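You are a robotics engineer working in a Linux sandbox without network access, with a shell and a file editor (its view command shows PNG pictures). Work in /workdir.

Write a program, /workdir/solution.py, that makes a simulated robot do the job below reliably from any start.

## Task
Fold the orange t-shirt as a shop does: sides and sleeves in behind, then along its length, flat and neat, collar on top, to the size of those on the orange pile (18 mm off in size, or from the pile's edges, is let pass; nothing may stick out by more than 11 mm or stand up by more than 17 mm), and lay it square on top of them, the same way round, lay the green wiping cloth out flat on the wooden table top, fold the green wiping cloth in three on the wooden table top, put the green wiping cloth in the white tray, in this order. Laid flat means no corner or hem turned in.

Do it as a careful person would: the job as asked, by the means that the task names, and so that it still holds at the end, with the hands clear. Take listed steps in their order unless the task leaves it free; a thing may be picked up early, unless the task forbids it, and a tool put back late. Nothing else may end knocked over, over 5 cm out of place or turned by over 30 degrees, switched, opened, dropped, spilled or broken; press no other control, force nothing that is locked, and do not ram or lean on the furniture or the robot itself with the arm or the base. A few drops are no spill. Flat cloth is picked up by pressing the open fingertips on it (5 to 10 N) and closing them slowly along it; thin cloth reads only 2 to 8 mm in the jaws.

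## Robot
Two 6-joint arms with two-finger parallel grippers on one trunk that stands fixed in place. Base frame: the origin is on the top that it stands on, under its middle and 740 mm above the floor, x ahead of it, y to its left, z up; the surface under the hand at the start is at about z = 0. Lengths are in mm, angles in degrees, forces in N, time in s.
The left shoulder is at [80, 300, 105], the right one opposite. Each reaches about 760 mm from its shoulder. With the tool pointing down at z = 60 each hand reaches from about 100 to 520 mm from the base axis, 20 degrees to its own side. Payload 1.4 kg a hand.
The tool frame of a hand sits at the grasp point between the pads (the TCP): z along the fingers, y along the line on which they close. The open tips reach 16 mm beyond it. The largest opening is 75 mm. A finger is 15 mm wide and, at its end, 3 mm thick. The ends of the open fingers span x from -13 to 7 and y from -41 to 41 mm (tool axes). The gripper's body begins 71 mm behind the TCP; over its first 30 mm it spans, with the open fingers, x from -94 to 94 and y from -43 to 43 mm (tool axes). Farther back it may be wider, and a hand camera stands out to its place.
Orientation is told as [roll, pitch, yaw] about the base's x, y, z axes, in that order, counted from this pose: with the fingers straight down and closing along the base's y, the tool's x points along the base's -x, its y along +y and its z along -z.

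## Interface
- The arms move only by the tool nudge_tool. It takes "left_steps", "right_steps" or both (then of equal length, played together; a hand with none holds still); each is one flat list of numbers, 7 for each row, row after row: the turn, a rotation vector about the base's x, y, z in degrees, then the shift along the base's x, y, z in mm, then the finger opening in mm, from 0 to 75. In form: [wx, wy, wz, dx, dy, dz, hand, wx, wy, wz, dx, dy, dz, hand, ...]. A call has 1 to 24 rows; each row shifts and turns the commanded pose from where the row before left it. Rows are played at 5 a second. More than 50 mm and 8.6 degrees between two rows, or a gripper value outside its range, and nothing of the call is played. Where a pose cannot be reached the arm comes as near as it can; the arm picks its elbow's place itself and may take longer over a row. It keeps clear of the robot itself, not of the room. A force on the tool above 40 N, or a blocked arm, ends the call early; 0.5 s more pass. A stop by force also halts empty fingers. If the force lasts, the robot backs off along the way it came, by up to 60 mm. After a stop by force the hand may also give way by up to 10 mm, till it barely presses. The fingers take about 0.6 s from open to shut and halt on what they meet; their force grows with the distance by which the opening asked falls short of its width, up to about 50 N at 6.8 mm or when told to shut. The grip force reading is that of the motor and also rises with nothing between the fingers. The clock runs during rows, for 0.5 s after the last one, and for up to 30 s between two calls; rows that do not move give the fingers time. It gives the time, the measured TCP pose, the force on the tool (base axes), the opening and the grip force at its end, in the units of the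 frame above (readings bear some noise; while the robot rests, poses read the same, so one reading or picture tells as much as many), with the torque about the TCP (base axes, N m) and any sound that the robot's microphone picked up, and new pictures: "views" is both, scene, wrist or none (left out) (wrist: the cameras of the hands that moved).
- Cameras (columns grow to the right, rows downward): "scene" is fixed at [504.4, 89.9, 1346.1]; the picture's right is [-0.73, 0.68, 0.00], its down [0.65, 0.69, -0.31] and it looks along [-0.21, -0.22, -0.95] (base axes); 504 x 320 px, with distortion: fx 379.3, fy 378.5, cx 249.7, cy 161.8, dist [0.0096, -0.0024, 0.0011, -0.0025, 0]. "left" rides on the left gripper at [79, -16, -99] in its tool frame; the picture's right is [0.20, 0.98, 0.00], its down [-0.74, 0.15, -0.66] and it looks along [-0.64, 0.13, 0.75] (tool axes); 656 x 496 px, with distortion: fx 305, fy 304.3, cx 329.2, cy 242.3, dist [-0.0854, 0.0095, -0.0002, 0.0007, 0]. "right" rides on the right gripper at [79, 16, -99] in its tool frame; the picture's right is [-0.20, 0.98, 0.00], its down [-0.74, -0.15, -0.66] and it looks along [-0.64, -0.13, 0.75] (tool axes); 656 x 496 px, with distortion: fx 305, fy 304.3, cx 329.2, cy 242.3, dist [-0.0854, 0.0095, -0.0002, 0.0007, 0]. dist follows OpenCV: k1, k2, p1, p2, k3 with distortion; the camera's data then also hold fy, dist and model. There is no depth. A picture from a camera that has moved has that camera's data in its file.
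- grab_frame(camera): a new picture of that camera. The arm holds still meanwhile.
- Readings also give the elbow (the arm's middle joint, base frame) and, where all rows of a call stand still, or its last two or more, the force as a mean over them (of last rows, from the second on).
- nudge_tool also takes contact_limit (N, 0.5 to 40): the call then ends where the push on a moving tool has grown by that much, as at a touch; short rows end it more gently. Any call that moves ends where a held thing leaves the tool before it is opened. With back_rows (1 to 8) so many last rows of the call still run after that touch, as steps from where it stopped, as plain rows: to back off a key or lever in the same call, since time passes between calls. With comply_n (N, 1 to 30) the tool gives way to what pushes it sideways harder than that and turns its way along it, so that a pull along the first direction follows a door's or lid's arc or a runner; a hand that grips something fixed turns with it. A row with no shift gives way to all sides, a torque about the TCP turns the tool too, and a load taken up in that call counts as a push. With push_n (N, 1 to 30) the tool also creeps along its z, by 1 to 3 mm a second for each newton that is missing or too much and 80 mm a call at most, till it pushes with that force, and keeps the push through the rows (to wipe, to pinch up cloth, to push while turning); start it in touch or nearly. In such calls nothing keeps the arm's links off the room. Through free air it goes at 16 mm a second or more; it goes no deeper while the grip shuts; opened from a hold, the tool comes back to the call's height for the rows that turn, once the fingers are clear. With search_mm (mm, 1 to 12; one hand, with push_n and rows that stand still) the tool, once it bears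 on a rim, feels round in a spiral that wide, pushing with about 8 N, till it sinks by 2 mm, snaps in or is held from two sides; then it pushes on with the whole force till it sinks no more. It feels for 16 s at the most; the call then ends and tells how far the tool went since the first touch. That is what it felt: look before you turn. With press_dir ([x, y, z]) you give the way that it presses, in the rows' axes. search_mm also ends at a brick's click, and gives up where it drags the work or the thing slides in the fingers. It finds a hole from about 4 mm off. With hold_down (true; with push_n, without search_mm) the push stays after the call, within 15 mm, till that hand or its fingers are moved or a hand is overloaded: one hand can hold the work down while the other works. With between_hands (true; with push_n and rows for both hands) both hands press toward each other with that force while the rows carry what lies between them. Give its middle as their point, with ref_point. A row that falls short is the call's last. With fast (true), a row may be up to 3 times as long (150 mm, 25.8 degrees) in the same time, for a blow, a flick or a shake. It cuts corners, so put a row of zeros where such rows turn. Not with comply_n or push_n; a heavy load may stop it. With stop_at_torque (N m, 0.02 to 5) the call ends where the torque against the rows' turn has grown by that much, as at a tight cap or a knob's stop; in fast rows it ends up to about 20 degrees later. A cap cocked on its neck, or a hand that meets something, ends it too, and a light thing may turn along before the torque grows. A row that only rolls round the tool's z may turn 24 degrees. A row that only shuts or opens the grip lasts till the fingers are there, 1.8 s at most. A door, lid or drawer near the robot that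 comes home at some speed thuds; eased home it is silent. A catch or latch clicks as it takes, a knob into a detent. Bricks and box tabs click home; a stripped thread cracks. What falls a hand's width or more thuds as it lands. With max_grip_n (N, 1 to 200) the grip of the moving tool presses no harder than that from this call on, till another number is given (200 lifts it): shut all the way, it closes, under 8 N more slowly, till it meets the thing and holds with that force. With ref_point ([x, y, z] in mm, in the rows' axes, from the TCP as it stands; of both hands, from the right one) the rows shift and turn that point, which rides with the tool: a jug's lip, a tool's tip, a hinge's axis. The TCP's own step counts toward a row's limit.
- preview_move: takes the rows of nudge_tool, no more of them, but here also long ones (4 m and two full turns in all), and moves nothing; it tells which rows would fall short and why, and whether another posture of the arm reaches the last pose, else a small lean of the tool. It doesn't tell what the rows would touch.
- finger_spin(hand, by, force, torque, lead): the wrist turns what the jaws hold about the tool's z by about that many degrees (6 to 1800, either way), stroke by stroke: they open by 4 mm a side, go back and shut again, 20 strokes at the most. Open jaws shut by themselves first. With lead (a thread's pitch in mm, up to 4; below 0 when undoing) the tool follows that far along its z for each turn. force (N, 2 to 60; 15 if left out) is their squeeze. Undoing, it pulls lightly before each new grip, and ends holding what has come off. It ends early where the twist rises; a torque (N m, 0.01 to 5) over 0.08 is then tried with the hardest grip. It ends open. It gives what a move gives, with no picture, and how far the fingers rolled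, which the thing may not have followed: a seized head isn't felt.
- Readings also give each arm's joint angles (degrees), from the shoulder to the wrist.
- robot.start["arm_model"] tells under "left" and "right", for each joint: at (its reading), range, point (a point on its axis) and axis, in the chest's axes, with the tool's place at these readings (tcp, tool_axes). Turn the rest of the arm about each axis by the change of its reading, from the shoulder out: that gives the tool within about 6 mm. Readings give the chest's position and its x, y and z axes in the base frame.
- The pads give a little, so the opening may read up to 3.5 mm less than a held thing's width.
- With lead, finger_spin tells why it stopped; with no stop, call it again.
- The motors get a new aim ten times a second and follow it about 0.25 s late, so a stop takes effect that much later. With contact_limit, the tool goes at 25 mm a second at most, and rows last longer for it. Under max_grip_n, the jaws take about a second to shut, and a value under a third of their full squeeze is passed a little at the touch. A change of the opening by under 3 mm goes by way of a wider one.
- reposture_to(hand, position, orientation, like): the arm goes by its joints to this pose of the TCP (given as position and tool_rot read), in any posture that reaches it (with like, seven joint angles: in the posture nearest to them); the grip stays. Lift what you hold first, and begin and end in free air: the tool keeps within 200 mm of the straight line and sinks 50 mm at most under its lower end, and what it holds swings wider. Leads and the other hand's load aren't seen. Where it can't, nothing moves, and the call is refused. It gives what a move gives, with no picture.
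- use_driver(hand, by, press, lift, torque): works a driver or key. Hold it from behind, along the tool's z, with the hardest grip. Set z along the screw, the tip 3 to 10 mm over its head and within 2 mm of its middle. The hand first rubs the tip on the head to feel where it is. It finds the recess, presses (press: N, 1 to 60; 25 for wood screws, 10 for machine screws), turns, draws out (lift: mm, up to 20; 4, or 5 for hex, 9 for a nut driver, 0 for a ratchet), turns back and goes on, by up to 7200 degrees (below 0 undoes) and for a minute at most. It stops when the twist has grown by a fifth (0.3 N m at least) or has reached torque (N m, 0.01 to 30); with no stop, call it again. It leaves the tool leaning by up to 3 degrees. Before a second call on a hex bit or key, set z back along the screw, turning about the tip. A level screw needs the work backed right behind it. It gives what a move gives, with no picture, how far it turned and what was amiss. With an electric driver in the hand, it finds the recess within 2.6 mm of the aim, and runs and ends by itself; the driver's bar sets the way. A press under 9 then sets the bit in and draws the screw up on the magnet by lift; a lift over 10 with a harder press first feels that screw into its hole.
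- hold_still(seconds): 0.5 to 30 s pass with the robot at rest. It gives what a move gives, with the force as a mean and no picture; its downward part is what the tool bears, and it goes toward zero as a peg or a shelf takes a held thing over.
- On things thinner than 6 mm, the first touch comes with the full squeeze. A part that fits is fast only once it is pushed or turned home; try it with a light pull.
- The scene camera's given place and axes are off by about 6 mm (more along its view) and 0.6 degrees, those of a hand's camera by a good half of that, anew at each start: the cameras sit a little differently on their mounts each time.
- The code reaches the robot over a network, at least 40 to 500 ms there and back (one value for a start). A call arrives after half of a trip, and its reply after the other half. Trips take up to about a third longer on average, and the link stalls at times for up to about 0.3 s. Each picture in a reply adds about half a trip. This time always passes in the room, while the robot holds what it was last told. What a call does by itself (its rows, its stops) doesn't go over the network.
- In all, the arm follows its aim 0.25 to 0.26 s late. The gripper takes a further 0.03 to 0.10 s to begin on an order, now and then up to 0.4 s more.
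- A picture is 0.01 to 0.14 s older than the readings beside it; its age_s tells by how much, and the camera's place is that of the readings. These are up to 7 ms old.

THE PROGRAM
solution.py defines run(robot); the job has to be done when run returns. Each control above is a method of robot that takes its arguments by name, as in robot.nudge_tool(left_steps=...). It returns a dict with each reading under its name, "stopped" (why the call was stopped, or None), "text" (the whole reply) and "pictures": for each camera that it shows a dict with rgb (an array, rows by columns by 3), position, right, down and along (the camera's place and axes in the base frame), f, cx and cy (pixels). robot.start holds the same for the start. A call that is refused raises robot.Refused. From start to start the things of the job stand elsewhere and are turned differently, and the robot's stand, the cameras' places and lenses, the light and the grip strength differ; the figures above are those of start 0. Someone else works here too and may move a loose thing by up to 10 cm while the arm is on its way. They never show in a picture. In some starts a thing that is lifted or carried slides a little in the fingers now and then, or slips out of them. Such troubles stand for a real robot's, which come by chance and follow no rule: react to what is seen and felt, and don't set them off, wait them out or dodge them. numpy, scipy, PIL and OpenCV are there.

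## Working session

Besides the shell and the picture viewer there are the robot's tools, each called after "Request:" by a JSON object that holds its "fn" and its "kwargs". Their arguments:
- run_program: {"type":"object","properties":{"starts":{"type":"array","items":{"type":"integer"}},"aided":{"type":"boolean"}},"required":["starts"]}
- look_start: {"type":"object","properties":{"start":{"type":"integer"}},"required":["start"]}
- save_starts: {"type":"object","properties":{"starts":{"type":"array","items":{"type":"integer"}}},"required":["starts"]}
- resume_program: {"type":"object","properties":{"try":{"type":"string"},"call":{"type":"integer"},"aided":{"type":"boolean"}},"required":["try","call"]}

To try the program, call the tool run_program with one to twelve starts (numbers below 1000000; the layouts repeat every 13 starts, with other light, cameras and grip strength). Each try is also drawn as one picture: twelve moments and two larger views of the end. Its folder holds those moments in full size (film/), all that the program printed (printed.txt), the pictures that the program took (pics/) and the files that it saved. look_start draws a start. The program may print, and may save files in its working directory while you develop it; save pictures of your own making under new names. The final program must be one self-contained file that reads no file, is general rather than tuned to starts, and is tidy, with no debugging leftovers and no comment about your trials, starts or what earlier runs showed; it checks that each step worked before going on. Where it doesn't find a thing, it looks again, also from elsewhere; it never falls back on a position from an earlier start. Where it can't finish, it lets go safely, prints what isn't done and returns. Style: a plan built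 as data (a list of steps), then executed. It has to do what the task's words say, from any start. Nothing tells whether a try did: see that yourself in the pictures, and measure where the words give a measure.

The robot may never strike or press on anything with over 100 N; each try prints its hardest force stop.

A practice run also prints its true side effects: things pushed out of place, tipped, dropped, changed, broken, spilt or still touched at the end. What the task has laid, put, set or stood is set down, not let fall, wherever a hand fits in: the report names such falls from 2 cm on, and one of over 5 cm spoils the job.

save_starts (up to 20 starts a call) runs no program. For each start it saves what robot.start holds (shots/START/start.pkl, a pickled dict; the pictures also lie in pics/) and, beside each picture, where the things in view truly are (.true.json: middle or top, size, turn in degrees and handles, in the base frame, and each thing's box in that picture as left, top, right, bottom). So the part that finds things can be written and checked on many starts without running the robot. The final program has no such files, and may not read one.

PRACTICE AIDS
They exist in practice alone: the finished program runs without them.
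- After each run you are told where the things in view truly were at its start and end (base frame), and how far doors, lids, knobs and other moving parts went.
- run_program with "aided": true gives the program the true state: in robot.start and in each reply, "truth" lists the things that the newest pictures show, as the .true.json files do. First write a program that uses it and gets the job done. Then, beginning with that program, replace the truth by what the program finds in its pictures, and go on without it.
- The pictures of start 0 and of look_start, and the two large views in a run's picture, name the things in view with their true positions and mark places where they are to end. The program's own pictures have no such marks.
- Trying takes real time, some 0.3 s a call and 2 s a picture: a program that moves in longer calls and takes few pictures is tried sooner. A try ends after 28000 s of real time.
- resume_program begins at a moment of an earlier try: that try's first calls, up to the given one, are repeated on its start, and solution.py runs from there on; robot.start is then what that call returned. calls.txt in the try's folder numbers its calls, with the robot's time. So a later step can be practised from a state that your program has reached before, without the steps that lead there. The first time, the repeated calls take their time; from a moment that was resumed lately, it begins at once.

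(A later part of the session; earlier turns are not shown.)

```bash
cd /workdir; cat /tmp/gl.py; sed -i "s/'lay':/'smooth':'SM','lay':/" /tmp/gl.py; python3 /tmp/gl.py 037 38 39 40 41 55 43 44 45 59 47 49 50
```

```text
import sys,re
run=sys.argv[1]
for s in sys.argv[2:]:
    L=open(f'/workdir/runs/{run}_start{s}/log.txt').read().split('ROUND',1)
    if len(L)<2: continue
    out=[];lo='';tr=0
    for l in L[1].splitlines():
        if l.startswith('TRUTH'): m=re.search(r"lies_open': ([\d.]+)",l); lo=m.group(1)[1:] if m and m.group(1)[0]=='0' else '1'
        elif l.startswith('STEP'): out.append(f"[{lo}] "+{'lay':'L','fold':'FOLD','bring':'TOW','put':'TRAY'}[l.split()[1]]+l.split('call ')[1].split()[0])
        elif l.startswith('tail'): out.append('t'+l.split()[-1])
        elif l.startswith('way'): out.append(('+' if l.split()[1]=='1' else '-')+('k' if l.endswith("['right']") else ''))
        elif l.startswith('next'): out.append('<'+lo+'>')
        elif l.startswith('taut'): tr=l.split()[2]
        elif ' free ' in l and tr: out.append('w'+tr); tr=0
        elif l.startswith('MISS'): out.append('m'+''.join(x[0] for x in re.findall('left|right',l)))
        elif l.startswith('SETBACK'): out.append('!'+('arms' if 'other arm' in l else 'reach' if 'corner is out of reach' in l else 'twist' if 'twisted' in l else 'shut' if 'shut on' in l else 'slip' if 'slipped' in l or 'left the tool' in l else 'force' if 'force' in l else l[8:24]))
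        elif l.startswith('LEFT'): out.append('|END'+('ok' if '[]' in l else '')+'|')
    print(s,' '.join(out)); print()
38 [.23] L82 t293 t421 ml + w382 <.55> +k w321 <.72> +k w228 [.63] L161 + w90 [.57] L176 t313 t320 t365 + w372 <.57> +k w210 [.59] L245 t231 t372 + w381 <.59> mr +k w140 [.8] L315 - w220 [.98] SM332 [.98] SM340 [.99] SM348 [.99] L356 + w207 [.99] L373 - w201 [.98] FOLD389 [.63] TOW401 [.63] FOLD405 [.35] TRAY417 mr |ENDok|

39 [.28] L83 t414 ml ml + w370 <.34> !twist [.35] L128 t278 t355 t416 + w383 <.58> +k w213 [.97] L203 mr + w179 [.92] L225 mr - w187 [.98] SM249 [.97] SM257 [.97] SM265 [.97] L273 + w195 [.91] L289 mr + w187 [.91] L312 - w203 [.98] SM328 [.98] SM336 [.99] SM344 [.99] L352 + w203 [.91] L368 mr + w190 [.92] L391 - w201 [.98] SM407 [.98] FOLD415 !left hand out of [.98] FOLD421 [.66] TOW433 [.67] FOLD437 [.33] TRAY449 mr

40 [.29] L82 t416 + w386 <.59> +k w228 [.91] L125 - w205 [.99] FOLD141 [.67] TOW154 [.68] FOLD158 ml [.35] TRAY178 |ENDok|

41 [.27] L86 t415 + w376 <.5> +k w189 [.66] L128 + w107 [.81] L145 + w192 [.87] L165 - !slip [.89] L180 ml ml + w214 [.9] L214 - !stopped in row 9 w183 [.33] L233 t374 t319 t326 t383 + w377 <.58> +k w179 [.99] L314 mr + w179 [.91] L336 + w192 [.99] L352 - w177 [.98] SM369 [.98] FOLD377 [.66] TOW389 [.67] FOLD393 [.34] L408 t292 t350 t331 t397 + w377 <.59> +k

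55 [.23] L82 t127 t326 mr t421 ml + w392 <.6> +k w371 <.84> +k w208 [.66] L191 t366 t382 + w375 <.35> !twist [.36] L233 t359 t340 mr t372 ml + w378 <.6> +k w182 [.98] L316 + w215 [.95] L332 - w210 [.94] SM348 [.94] FOLD356 [.61] TOW369 [.61] FOLD373 [.3] TRAY386 |ENDok|

43 [.27] L89 t244 t318 !slip [.36] L124 t329 mr t395 + w378 <.6> +k w297 <.78> +k w200 [.68] L201 + w129 [.76] L216 + w143 [.76] L232 - w215 [.98] SM249 [.97] FOLD257 [.66] TOW269 [.66] FOLD273 [.3] L284 t211 t248 !slip [.49] L321 + w261 [.71] L337 + w317 <.83> +k w204 [.83] L371 + w196 [.97] L387 - w186 [.96] SM402 [.96] SM410 [.96] L418 + w210 [.89] L435 +

44 [.27] L83 t374 t408 + w394 <.5> +k w349 <.96> +k w218 [1] L156 - w210 [.99] FOLD172 [.68] TOW184 [.68] FOLD188 [.35] TRAY201 |ENDok|

45 [.3] L92 t124 t285 t360 ml + w377 <.66> +k w365 <.73> +k w181 [.5] L193 t180 t329 t400 ml + w392 <.58> +k w187 [.76] L271 + w177 [.69] L286 t377 t374 ml ml ml + w366 <.34> !twist [.37] L352 t289 t324 t369 t333 + w380 <.58> mr +k !left hand out of w232 [.31] L451 t233 t373 ml

59 [.28] L82 t382 mr t419 + w387 <.59> +k w217 [.91] L142 ml - w212 [.99] FOLD166 [.68] FOLD179 mr [.27] L198 t272 t356 t332 t355 !the left hand ca [.48] L257 t368 t330 t335 t388 + w383 <.55> +k w198 [.89] L335 - w215 [.99] SM352 [.98] FOLD360 [.67] TOW372 [.68] FOLD376 [.35] TRAY389 |ENDok|

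47 [.27] L82 t334 t409 + w383 <.58> +k w335 <.97> +k w200 [.89] L153 mr - w198 [.95] L176 + w191 [.92] L192 + w196 [.93] L208 - w199 [1] FOLD224 [.67] TOW237 [.68] FOLD241 [.32] TRAY253 |ENDok|

49 [.3] L83 t325 t359 t354 + w374 <.49> +k w144 [.44] L151 t179 t417 ml ml ml + w380 <.56> +k w320 <.85> +k w215 [.67] L250 + w103 [.76] L265 - w217 [.99] SM282 [.98] SM290 [.98] SM298 [.98] L306 + w214 [.91] L323 - w209 [.99] FOLD339 [.64] TOW351 [.63] FOLD355 [.34] TRAY368 |ENDok|

50 [.3] L80 t406 ml ml + w381 <.55> +k w186 [.98] L136 - w210 [1] FOLD151 [.66] TOW163 [.67] FOLD167 [.38] TRAY180 |ENDok|
```

```bash
cd /workdir; for s in 41 43 59 39 55 47 44; do echo == $s; awk '/ROUND/{f=1} f' runs/037_start$s/log.txt | grep -E "^STEP (fold|smooth|put|bring)|^oblong (0\.|1 )" | awk '/^STEP fold/{g=1} g' | uniq | head -14 | cut -c1-150; done; cat tools/tops.py; ls runs/037_start41 | grep top_ | tail -32 | tr '\n' ' '
```

```text
== 41
STEP fold the green cloth's near third in call 377 t 606.7
oblong 0.67 30 [51.5 40.6] 12 250 253 [10.2  5.7  5.   7.2  4.8]
STEP bring the green cloth's far end within reach call 389 t 624.6
oblong 0.67 30 [-72.2  40.5] 11 253 250 [4.6 3.1 3.7 7.1 2.6]
oblong 0.33 30 [-72.2  40.5] 11 253 250 [127.4   3.1   3.7   7.1   2.6]
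oblong 0.67 30 [-72.2  40.5] 11 253 250 [4.6 3.1 3.7 7.1 2.6]
STEP fold the green cloth's far third in call 393 t 632.3
oblong 0.33 30 [-118.9   31.1] -8 148 252 [22.   5.3 31.9 11.5 41.7]
oblong 0.67 30 [-118.9   31.1] -8 148 252 [110.    5.3  31.9  11.5  41.7]
oblong 1 26 [-118.9   31.1] -8 148 252 [236.    5.3  31.9  11.5  41.7]
oblong 1 16.0 [-118.9   31.1] -8 148 252 [236.    5.3  31.9  11.5  41.7]
oblong 1 26 [-118.9   31.1] -8 148 252 [236.    5.3  13.9  -6.5  41.7]
oblong 1 16.0 [-118.9   31.1] -8 148 252 [236.    5.3  13.9  -6.5  41.7]
== 43
STEP fold the green cloth's near third in call 257 t 474.0
oblong 0.67 30 [54.9 -2.1] 8 250 246 [3.  1.5 8.5 9.3 3.1]
STEP bring the green cloth's far end within reach call 269 t 494.2
oblong 0.67 30 [-79.5  33.6] 8 251 244 [5.1 2.7 8.2 9.7 3.5]
oblong 0.33 30 [-79.5  33.6] 8 251 244 [131.1   2.7   8.2   9.7   3.5]
oblong 0.67 30 [-79.5  33.6] 8 251 244 [5.1 2.7 8.2 9.7 3.5]
STEP fold the green cloth's far third in call 273 t 502.8
oblong 0.33 30 [-146.9   47.4] 11 118 250 [12.   3.2  8.3  2.2 32.6]
oblong 0.67 30 [-146.9   47.4] 11 118 250 [138.    3.2   8.3   2.2  32.6]
oblong 1 26 [-146.9   47.4] 11 118 250 [264.    3.2   8.3   2.2  32.6]
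oblong 1 12.0 [-146.9   47.4] 11 118 250 [264.    3.2   8.3   2.2  32.6]
oblong 1 26 [-146.9   47.4] 11 118 250 [264.    3.2  -9.7 -15.8  32.6]
oblong 1 12.0 [-146.9   47.4] 11 118 250 [264.    3.2  -9.7 -15.8  32.6]
oblong 1 12.0 [-101.4   93.5] -95 400 185 [158.4  61.8  85.5  30.9 103.3]
== 59
STEP fold the green cloth's near third in call 166 t 302.3
oblong 0.67 30 [22.9 31. ] 19 250 248 [ 5.9  1.3  4.1  8.4 -0.2]
oblong 0.33 30 [22.9 31. ] 19 250 248 [126.1   1.3   4.1   8.4  -0.2]
oblong 0.67 30 [22.9 31. ] 19 250 248 [ 5.9  1.3  4.1  8.4 -0.2]
STEP fold the green cloth's far third in call 179 t 323.2
oblong 0.33 30 [-61.   35.5] 28 94 249 [35.5  1.6  1.7  2.7  6.1]
oblong 0.67 30 [-61.   35.5] 28 94 249 [161.5   1.6   1.7   2.7   6.1]
oblong 1 26 [-61.   35.5] 28 94 249 [287.5   1.6   1.7   2.7   6.1]
oblong 1 12.0 [-61.   35.5] 28 94 249 [287.5   1.6   1.7   2.7   6.1]
oblong 1 26 [-61.   35.5] 28 94 249 [287.5   1.6 -16.3 -15.3   6.1]
oblong 1 12.0 [-61.   35.5] 28 94 249 [287.5   1.6 -16.3 -15.3   6.1]
oblong 1 12.0 [-147.6  -98.3] -65 301 194 [ 9.  53.2 91.6 24.8 65.3]
oblong 1 12.0 [27.9  1.1] 16 354 244 [ 23.4   2.5   0.5 -11.7  10.3]
oblong 1 14.0 [-13.8   1.6] 12 381 247 [ 6.5  0.5 -1.7 -3.8  4.4]
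== 39
STEP fold the green cloth's near third in call 415 t 790.4
oblong 0.67 30 [-15.2  -3.7] 3 375 249 [123.1   1.9   8.    9.1   2.4]
oblong 1 26 [-15.2  -3.7] 3 375 249 [8.9 1.9 8.  9.1 2.4]
STEP fold the green cloth's near third in call 421 t 799.6
oblong 0.67 30 [45.  -7.4] 4 250 250 [ 8.1  3.3  8.1 10.8  2.5]
STEP bring the green cloth's far end within reach call 433 t 820.3
oblong 0.67 30 [-83.   40.5] 6 252 249 [ 4.9  2.3  9.2 11.3  1.4]
oblong 0.33 30 [-83.   40.5] 6 252 249 [127.1   2.3   9.2  11.3   1.4]
oblong 0.67 30 [-83.   40.5] 6 252 249 [ 4.9  2.3  9.2 11.3  1.4]
STEP fold the green cloth's far third in call 437 t 829.0
oblong 0.33 30 [-142.1   39.5] 7 124 256 [ 9.3  9.3  7.7  2.5 13. ]
STEP put the green cloth in the tray call 449 t 849.9
== 55
STEP fold the green cloth's near third in call 356 t 594.5
oblong 0.67 30 [48.9 -6.4] 1 231 246 [22.1  1.5 10.2 10.2  4.1]
STEP bring the green cloth's far end within reach call 369 t 618.7
oblong 0.67 30 [-92.9  35.2] 1 235 245 [18.1  2.  10.2 10.2  4.5]
oblong 0.33 30 [-92.9  35.2] 1 235 245 [113.9   2.   10.2  10.2   4.5]
oblong 0.67 30 [-92.9  35.2] 1 235 245 [18.1  2.  10.2 10.2  4.5]
STEP fold the green cloth's far third in call 373 t 626.3
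oblong 0.33 30 [-154.    42.4] 2 107 249 [23.3  2.3  1.9  1.1  2.3]
STEP put the green cloth in the tray call 386 t 645.6
== 47
STEP fold the green cloth's near third in call 224 t 372.4
oblong 0.67 30 [54.4  7.5] 13 249 248 [ 7.7  1.3 13.  11.3  2.5]
STEP bring the green cloth's far end within reach call 237 t 390.8
oblong 0.67 30 [-81.3  41.7] 16 251 247 [ 4.3  0.3 14.2 12.   3.2]
oblong 0.33 30 [-81.3  41.7] 16 251 247 [127.7   0.3  14.2  12.    3.2]
oblong 0.67 30 [-81.3  41.7] 16 251 247 [ 4.3  0.3 14.2 12.   3.2]
STEP fold the green cloth's far third in call 241 t 398.4
oblong 0.33 30 [-140.2   40.4] 17 111 257 [22.3 10.2 10.   7.  15.3]
STEP put the green cloth in the tray call 253 t 415.5
== 44
STEP fold the green cloth's near third in call 172 t 305.1
oblong 0.67 30 [44.3  1.6] 14 254 249 [3.3 2.  3.5 2.3 4.5]
STEP bring the green cloth's far end within reach call 184 t 323.8
oblong 0.67 30 [-78.4  33.3] 16 253 248 [3.3 1.  1.3 1.7 2.6]
oblong 0.33 30 [-78.4  33.3] 16 253 248 [129.3   1.    1.3   1.7   2.6]
oblong 0.67 30 [-78.4  33.3] 16 253 248 [3.3 1.  1.3 1.7 2.6]
STEP fold the green cloth's far third in call 188 t 331.8
oblong 0.33 30 [-138.1   31.9] 11 129 253 [ 3.4  5.6  2.9  3.9 10.4]
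STEP put the green cloth in the tray call 201 t 351.7
import sys,glob,re,os,ast
from PIL import Image, ImageDraw
# tops.py RUN W COLS x0,x1,y0,y1 s:n,n,n ...
run,w,cols=sys.argv[1],int(sys.argv[2]),int(sys.argv[3]); x0,x1,y0,y1=map(float,sys.argv[4].split(','))
box=[int(v/1.5) for v in (450-y1,760-x1,450-y0,760-x0)]; h=int(w*(box[3]-box[1])/(box[2]-box[0])); cells=[]
for a in sys.argv[5:]:
    s,ns=a.split(':'); d=f'/workdir/runs/{run}_start{s}'; fs={int(f.split('top_')[1][:3]):f for f in glob.glob(d+'/top_*.png')}
    T={int(l.split()[1]):ast.literal_eval(l[l.index('{'):]) for l in open(d+'/log.txt') if l.startswith('TRUTH')}
    for n in ns.split(','):
        for k in ([k for k in sorted(fs) if int(n.split('-')[0])<=k<=int(n.split('-')[1])] if '-' in n else [max(k for k in fs if k<=int(n))]):
            im=Image.open(fs[k]).crop(box).resize((w,h),Image.LANCZOS); D=ImageDraw.Draw(im); t=T.get(k,{})
            D.text((3,3),f'{s} {k} {t.get("lies_open")} z{t.get("top_z")} '+' '.join(str(int(c[2])) for c in t.get('own_corners',[])),fill=(0,0,255))
            if os.environ.get('DOTS'):
                for c in t.get('own_corners',[]): x,y=(y1-c[1])/(y1-y0)*w,(x1-c[0])/(x1-x0)*h; D.ellipse([x-1.5,y-1.5,x+1.5,y+1.5],fill=(255,0,0))
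            cells.append(im)
W=Image.new('RGB',(w*cols,h*(-(-len(cells)//cols))))
for k,im in enumerate(cells): W.paste(im,(w*(k%cols),h*(k//cols)))
W.save('/workdir/v/a.png'); print(W.size)
top_032_s.png top_036_s.png top_054_s.png top_059_s.png top_084_s.png top_086_s.png top_097_s.png top_112_s.png top_128_s.png top_145_s.png top_165_s.png top_180_s.png top_214_s.png top_233_s.png top_244_s.png top_256_s.png top_268_s.png top_280_s.png top_298_s.png top_314_s.png top_336_s.png top_352_s.png top_369_s.png top_377_s.png top_389_s.png top_393_s.png top_408_s.png top_419_s.png top_431_s.png top_443_s.png top_455_s.png top_471_s.png 
```

```bash
cd /workdir; cat /tmp/an/gtray.py; python3 /tmp/an/gtray.py 037 38 39 40 55 44 59 47 49 50
```

```text
import sys,re,glob,pickle,numpy as np,cv2
from PIL import Image, ImageDraw
sys.path.insert(0,'/tmp')
from land import *
run=sys.argv[1]; ims=[]
for s in sys.argv[2:]:
    t=open(f'/workdir/runs/{run}_start{s}/log.txt').read(); d,L,P=pics(run,s)
    n0=int(re.findall(r'STEP put the green cloth in the tray call (\d+)',t)[0]); sc=[n for n in sorted(P) if 'scene' in P[n][1]]
    row=[]
    for n in (max(k for k in sc if k<=n0),sc[-1]):
        e,f=P[n]; p=Picture(dict(e['pictures']['scene'],rgb=np.array(Image.open(f).convert('RGB')))); c=max(p.patches('green',8,4000),key=lambda q:q.area).centre
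        g=Grid((c[0]-110,c[0]+110),(c[1]-170,c[1]+170),0.85); im=Image.fromarray(g.draw(p,p.rgb,8,cv2.INTER_CUBIC)).point(lambda v:int(255*(v/255)**0.75)); ImageDraw.Draw(im).text((3,3),f'{s} {n}',fill=(0,0,255)); row.append(im)
    ims.append(row)
w,h=ims[0][0].size; cols=5; W=Image.new('RGB',(w*cols,2*h*((len(ims)+cols-1)//cols)))
for k,row in enumerate(ims):
    for j,im in enumerate(row): W.paste(im,(w*(k%cols),h*(2*(k//cols)+j)))
W.save('/workdir/v/a.png'); print(W.size)
(2000, 1032)
```

View /workdir/v/a.png

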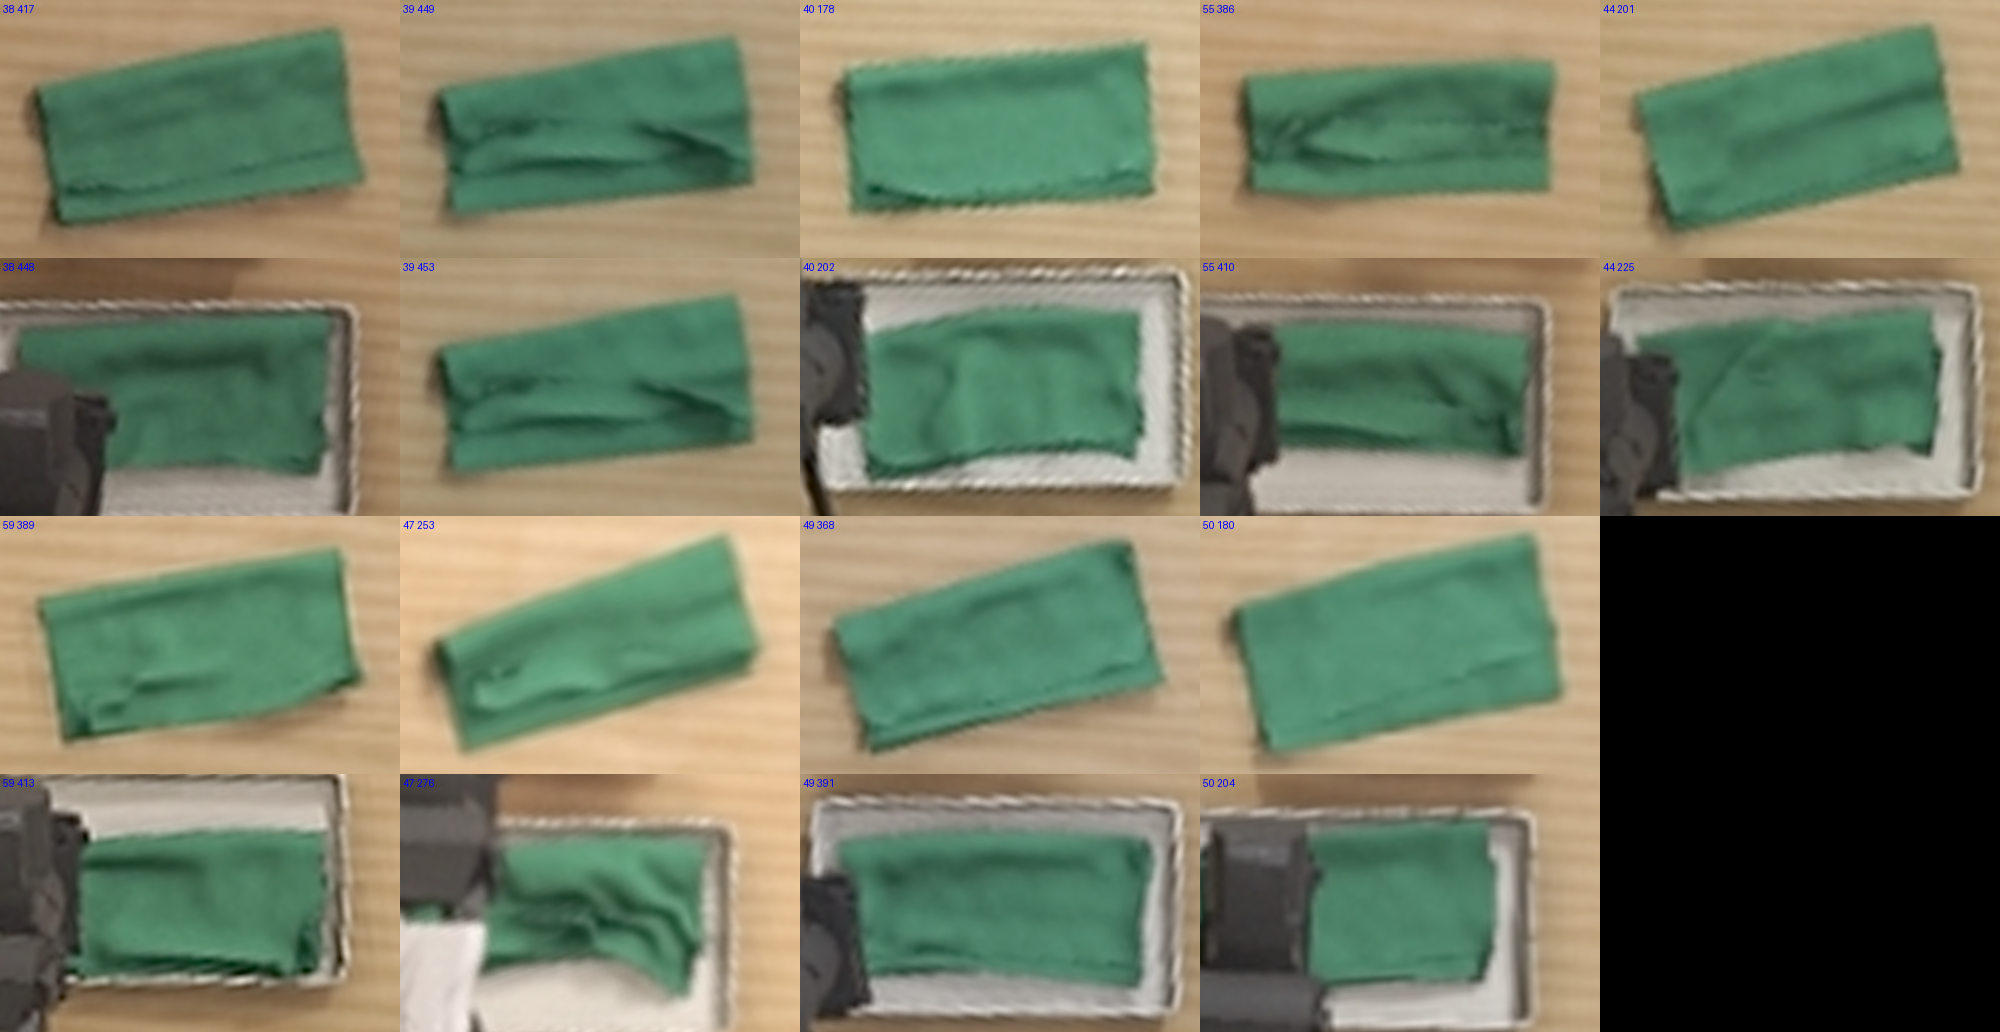

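```bash
cd /workdir; DOTS=1 python3 tools/tops.py 037 330 6 130,700,-480,-20 41:377,393,408 43:257,273,284 59:166,179,198 55:348,356,373 39:415,421,437 47:224,241,253; cp v/a.png v/b.png; DOTS=1 python3 tools/tops.py 037 330 6 180,700,-480,-20 38:332,340,348,356,373,389 39:249,257,265,273,328,336,344,352,407,415 43:249,402,410,418 49:282,290,298,306; grep -h "^oblong 1 1" runs/037_start38/log.txt | uniq | tail -12;  echo; grep -h "^oblong 1 1" runs/037_start49/log.txt | uniq | tail -8; echo; grep -h "^oblong 1 [12]" runs/037_start39/log.txt | grep -v "oblong 1 26"| uniq | tail -22
```

```text
(1980, 1224)
(1980, 1484)
oblong 1 12.0 [ 67.  -16.7] 6 345 178 [103.5  68.8  14.2 -13.3  14.2]
oblong 1 12.0 [51.6 69.6] 13 349 155 [182.7  92.2  -6.1 -11.4   6.2]
oblong 1 12.0 [ 68.6 -28.2] 16 333 173 [100.9  74.2  12.1   2.1  12.9]
oblong 1 12.0 [45.2 49.6] 9 365 228 [20.5 19.3 28.8  5.2 23.2]
oblong 1 12.0 [-10.1  -2.3] 8 383 248 [ 6.   1.4 -7.2 -4.   3. ]
oblong 1 12.0 [-10.1  -2.3] 8 383 248 [ 6.   1.4 10.8 14.   3. ]
oblong 1 12.0 [-10.2  -2.4] 8 383 249 [ 5.8  1.5 11.1 18.5  2.4]
oblong 1 12.0 [-11.5  -2.2] 8 384 249 [ 6.3  1.6 10.9 17.8  2.3]
oblong 1 12.0 [-11.8  -1.8] 8 384 248 [ 7.4  1.2 11.  17.5  2.4]
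oblong 1 12.0 [42.8  4. ] 10 385 249 [ 7.   1.9 -3.5  2.4  3.3]
oblong 1 14.0 [-13.3   8. ] 9 379 250 [ 6.2  2.7 -9.9 -5.8  1.9]
oblong 1 14.0 [-13.3   8. ] 9 379 250 [ 6.2  2.7  8.1 12.2  1.9]

oblong 1 12.0 [-12.5 -28.5] 5 382 249 [ 3.6  2.4 -4.3  0.8  3.8]
oblong 1 12.0 [-12.5 -28.5] 5 382 249 [ 3.6  2.4 13.7 18.8  3.8]
oblong 1 12.0 [-12.7 -28. ] 5 383 249 [ 5.4  1.5 14.5 17.7  4.5]
oblong 1 12.0 [-12.8 -27.7] 4 383 248 [ 6.9  0.9 18.1 18.2  5.5]
oblong 1 12.0 [-12.8 -27.7] 4 383 248 [ 7.   0.9 18.  18.6  5.4]
oblong 1 12.0 [25.9 -3.4] 11 351 248 [ 30.5   0.6 -12.4 -14.8   2. ]
oblong 1 14.0 [-23.8   7.5] 15 383 248 [ 5.7  1.4 -7.8 -6.   3.6]
oblong 1 14.0 [-23.8   7.5] 15 383 248 [ 5.7  1.4 10.2 12.   3.6]

oblong 1 12.0 [-269.2 -328.8] -26 195 147 [ 52.4 100.2  25.1   2.2  32.3]
oblong 1 12.0 [110.9 -35.5] -59 406 108 [549.4 138.6  42.3  -4.3  80. ]
oblong 1 12.0 [45.9 18.4] 7 379 245 [7.  1.9 0.1 4.8 5.4]
oblong 1 12.0 [45.3 17.1] 9 349 249 [ 33.8   1.5 -12.5  -9.    1.9]
oblong 1 12.0 [-19.8   9.9] 4 380 248 [ 3.5  1.2 -3.1  4.5  4.8]
oblong 1 12.0 [-19.8   9.9] 4 380 248 [ 3.5  1.2 14.9 22.5  4.8]
oblong 1 12.0 [-19.2   9.7] 3 380 248 [ 3.3  0.8 14.6 18.7  4.5]
oblong 1 12.0 [-18.9   9.2] 3 379 247 [ 4.   0.  17.9 18.4  4.8]
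oblong 1 12.0 [-18.4   8.7] 3 379 246 [ 5.2  0.7 17.6 19.2  4.3]
oblong 1 12.0 [44.2 20.6] 6 351 247 [30.2  0.3 -1.2  6.   2.8]
oblong 1 12.0 [57.5 25.8] 6 348 250 [ 36.7   2.8 -12.5 -11.    3.2]
oblong 1 14.0 [-14.   -7.7] 1 378 249 [ 6.1  1.9 -2.1  4.4  1.9]
oblong 1 14.0 [-14.   -7.7] 1 378 249 [ 6.1  1.9 15.9 22.4  1.9]
oblong 1 14.0 [-14.3  -8.1] 1 378 248 [ 4.2  1.  15.  17.5  2.6]
oblong 1 14.0 [-13.4  -8.8] 0 378 248 [ 4.7  1.  13.2 18.5  1.4]
oblong 1 14.0 [-13.7  -9. ] 0 378 248 [ 3.8  0.6 15.5 19.3  1.8]
oblong 1 14.0 [44.6 11. ] 8 352 249 [30.8  1.5 -0.4  4.6  3.9]
oblong 1 14.0 [57.6 12.5] 8 350 250 [ 35.    2.6 -17.4 -15.    0.6]
oblong 1 16.0 [-15.8  -2.6] 4 376 251 [10.9  3.7 -2.9  4.2  3.9]
oblong 1 16.0 [-15.8  -2.6] 4 376 251 [10.9  3.7 15.1 22.2  3.9]
oblong 1 16.0 [-15.2  -3.7] 3 375 249 [8.8 1.8 8.  9.1 2.2]
```

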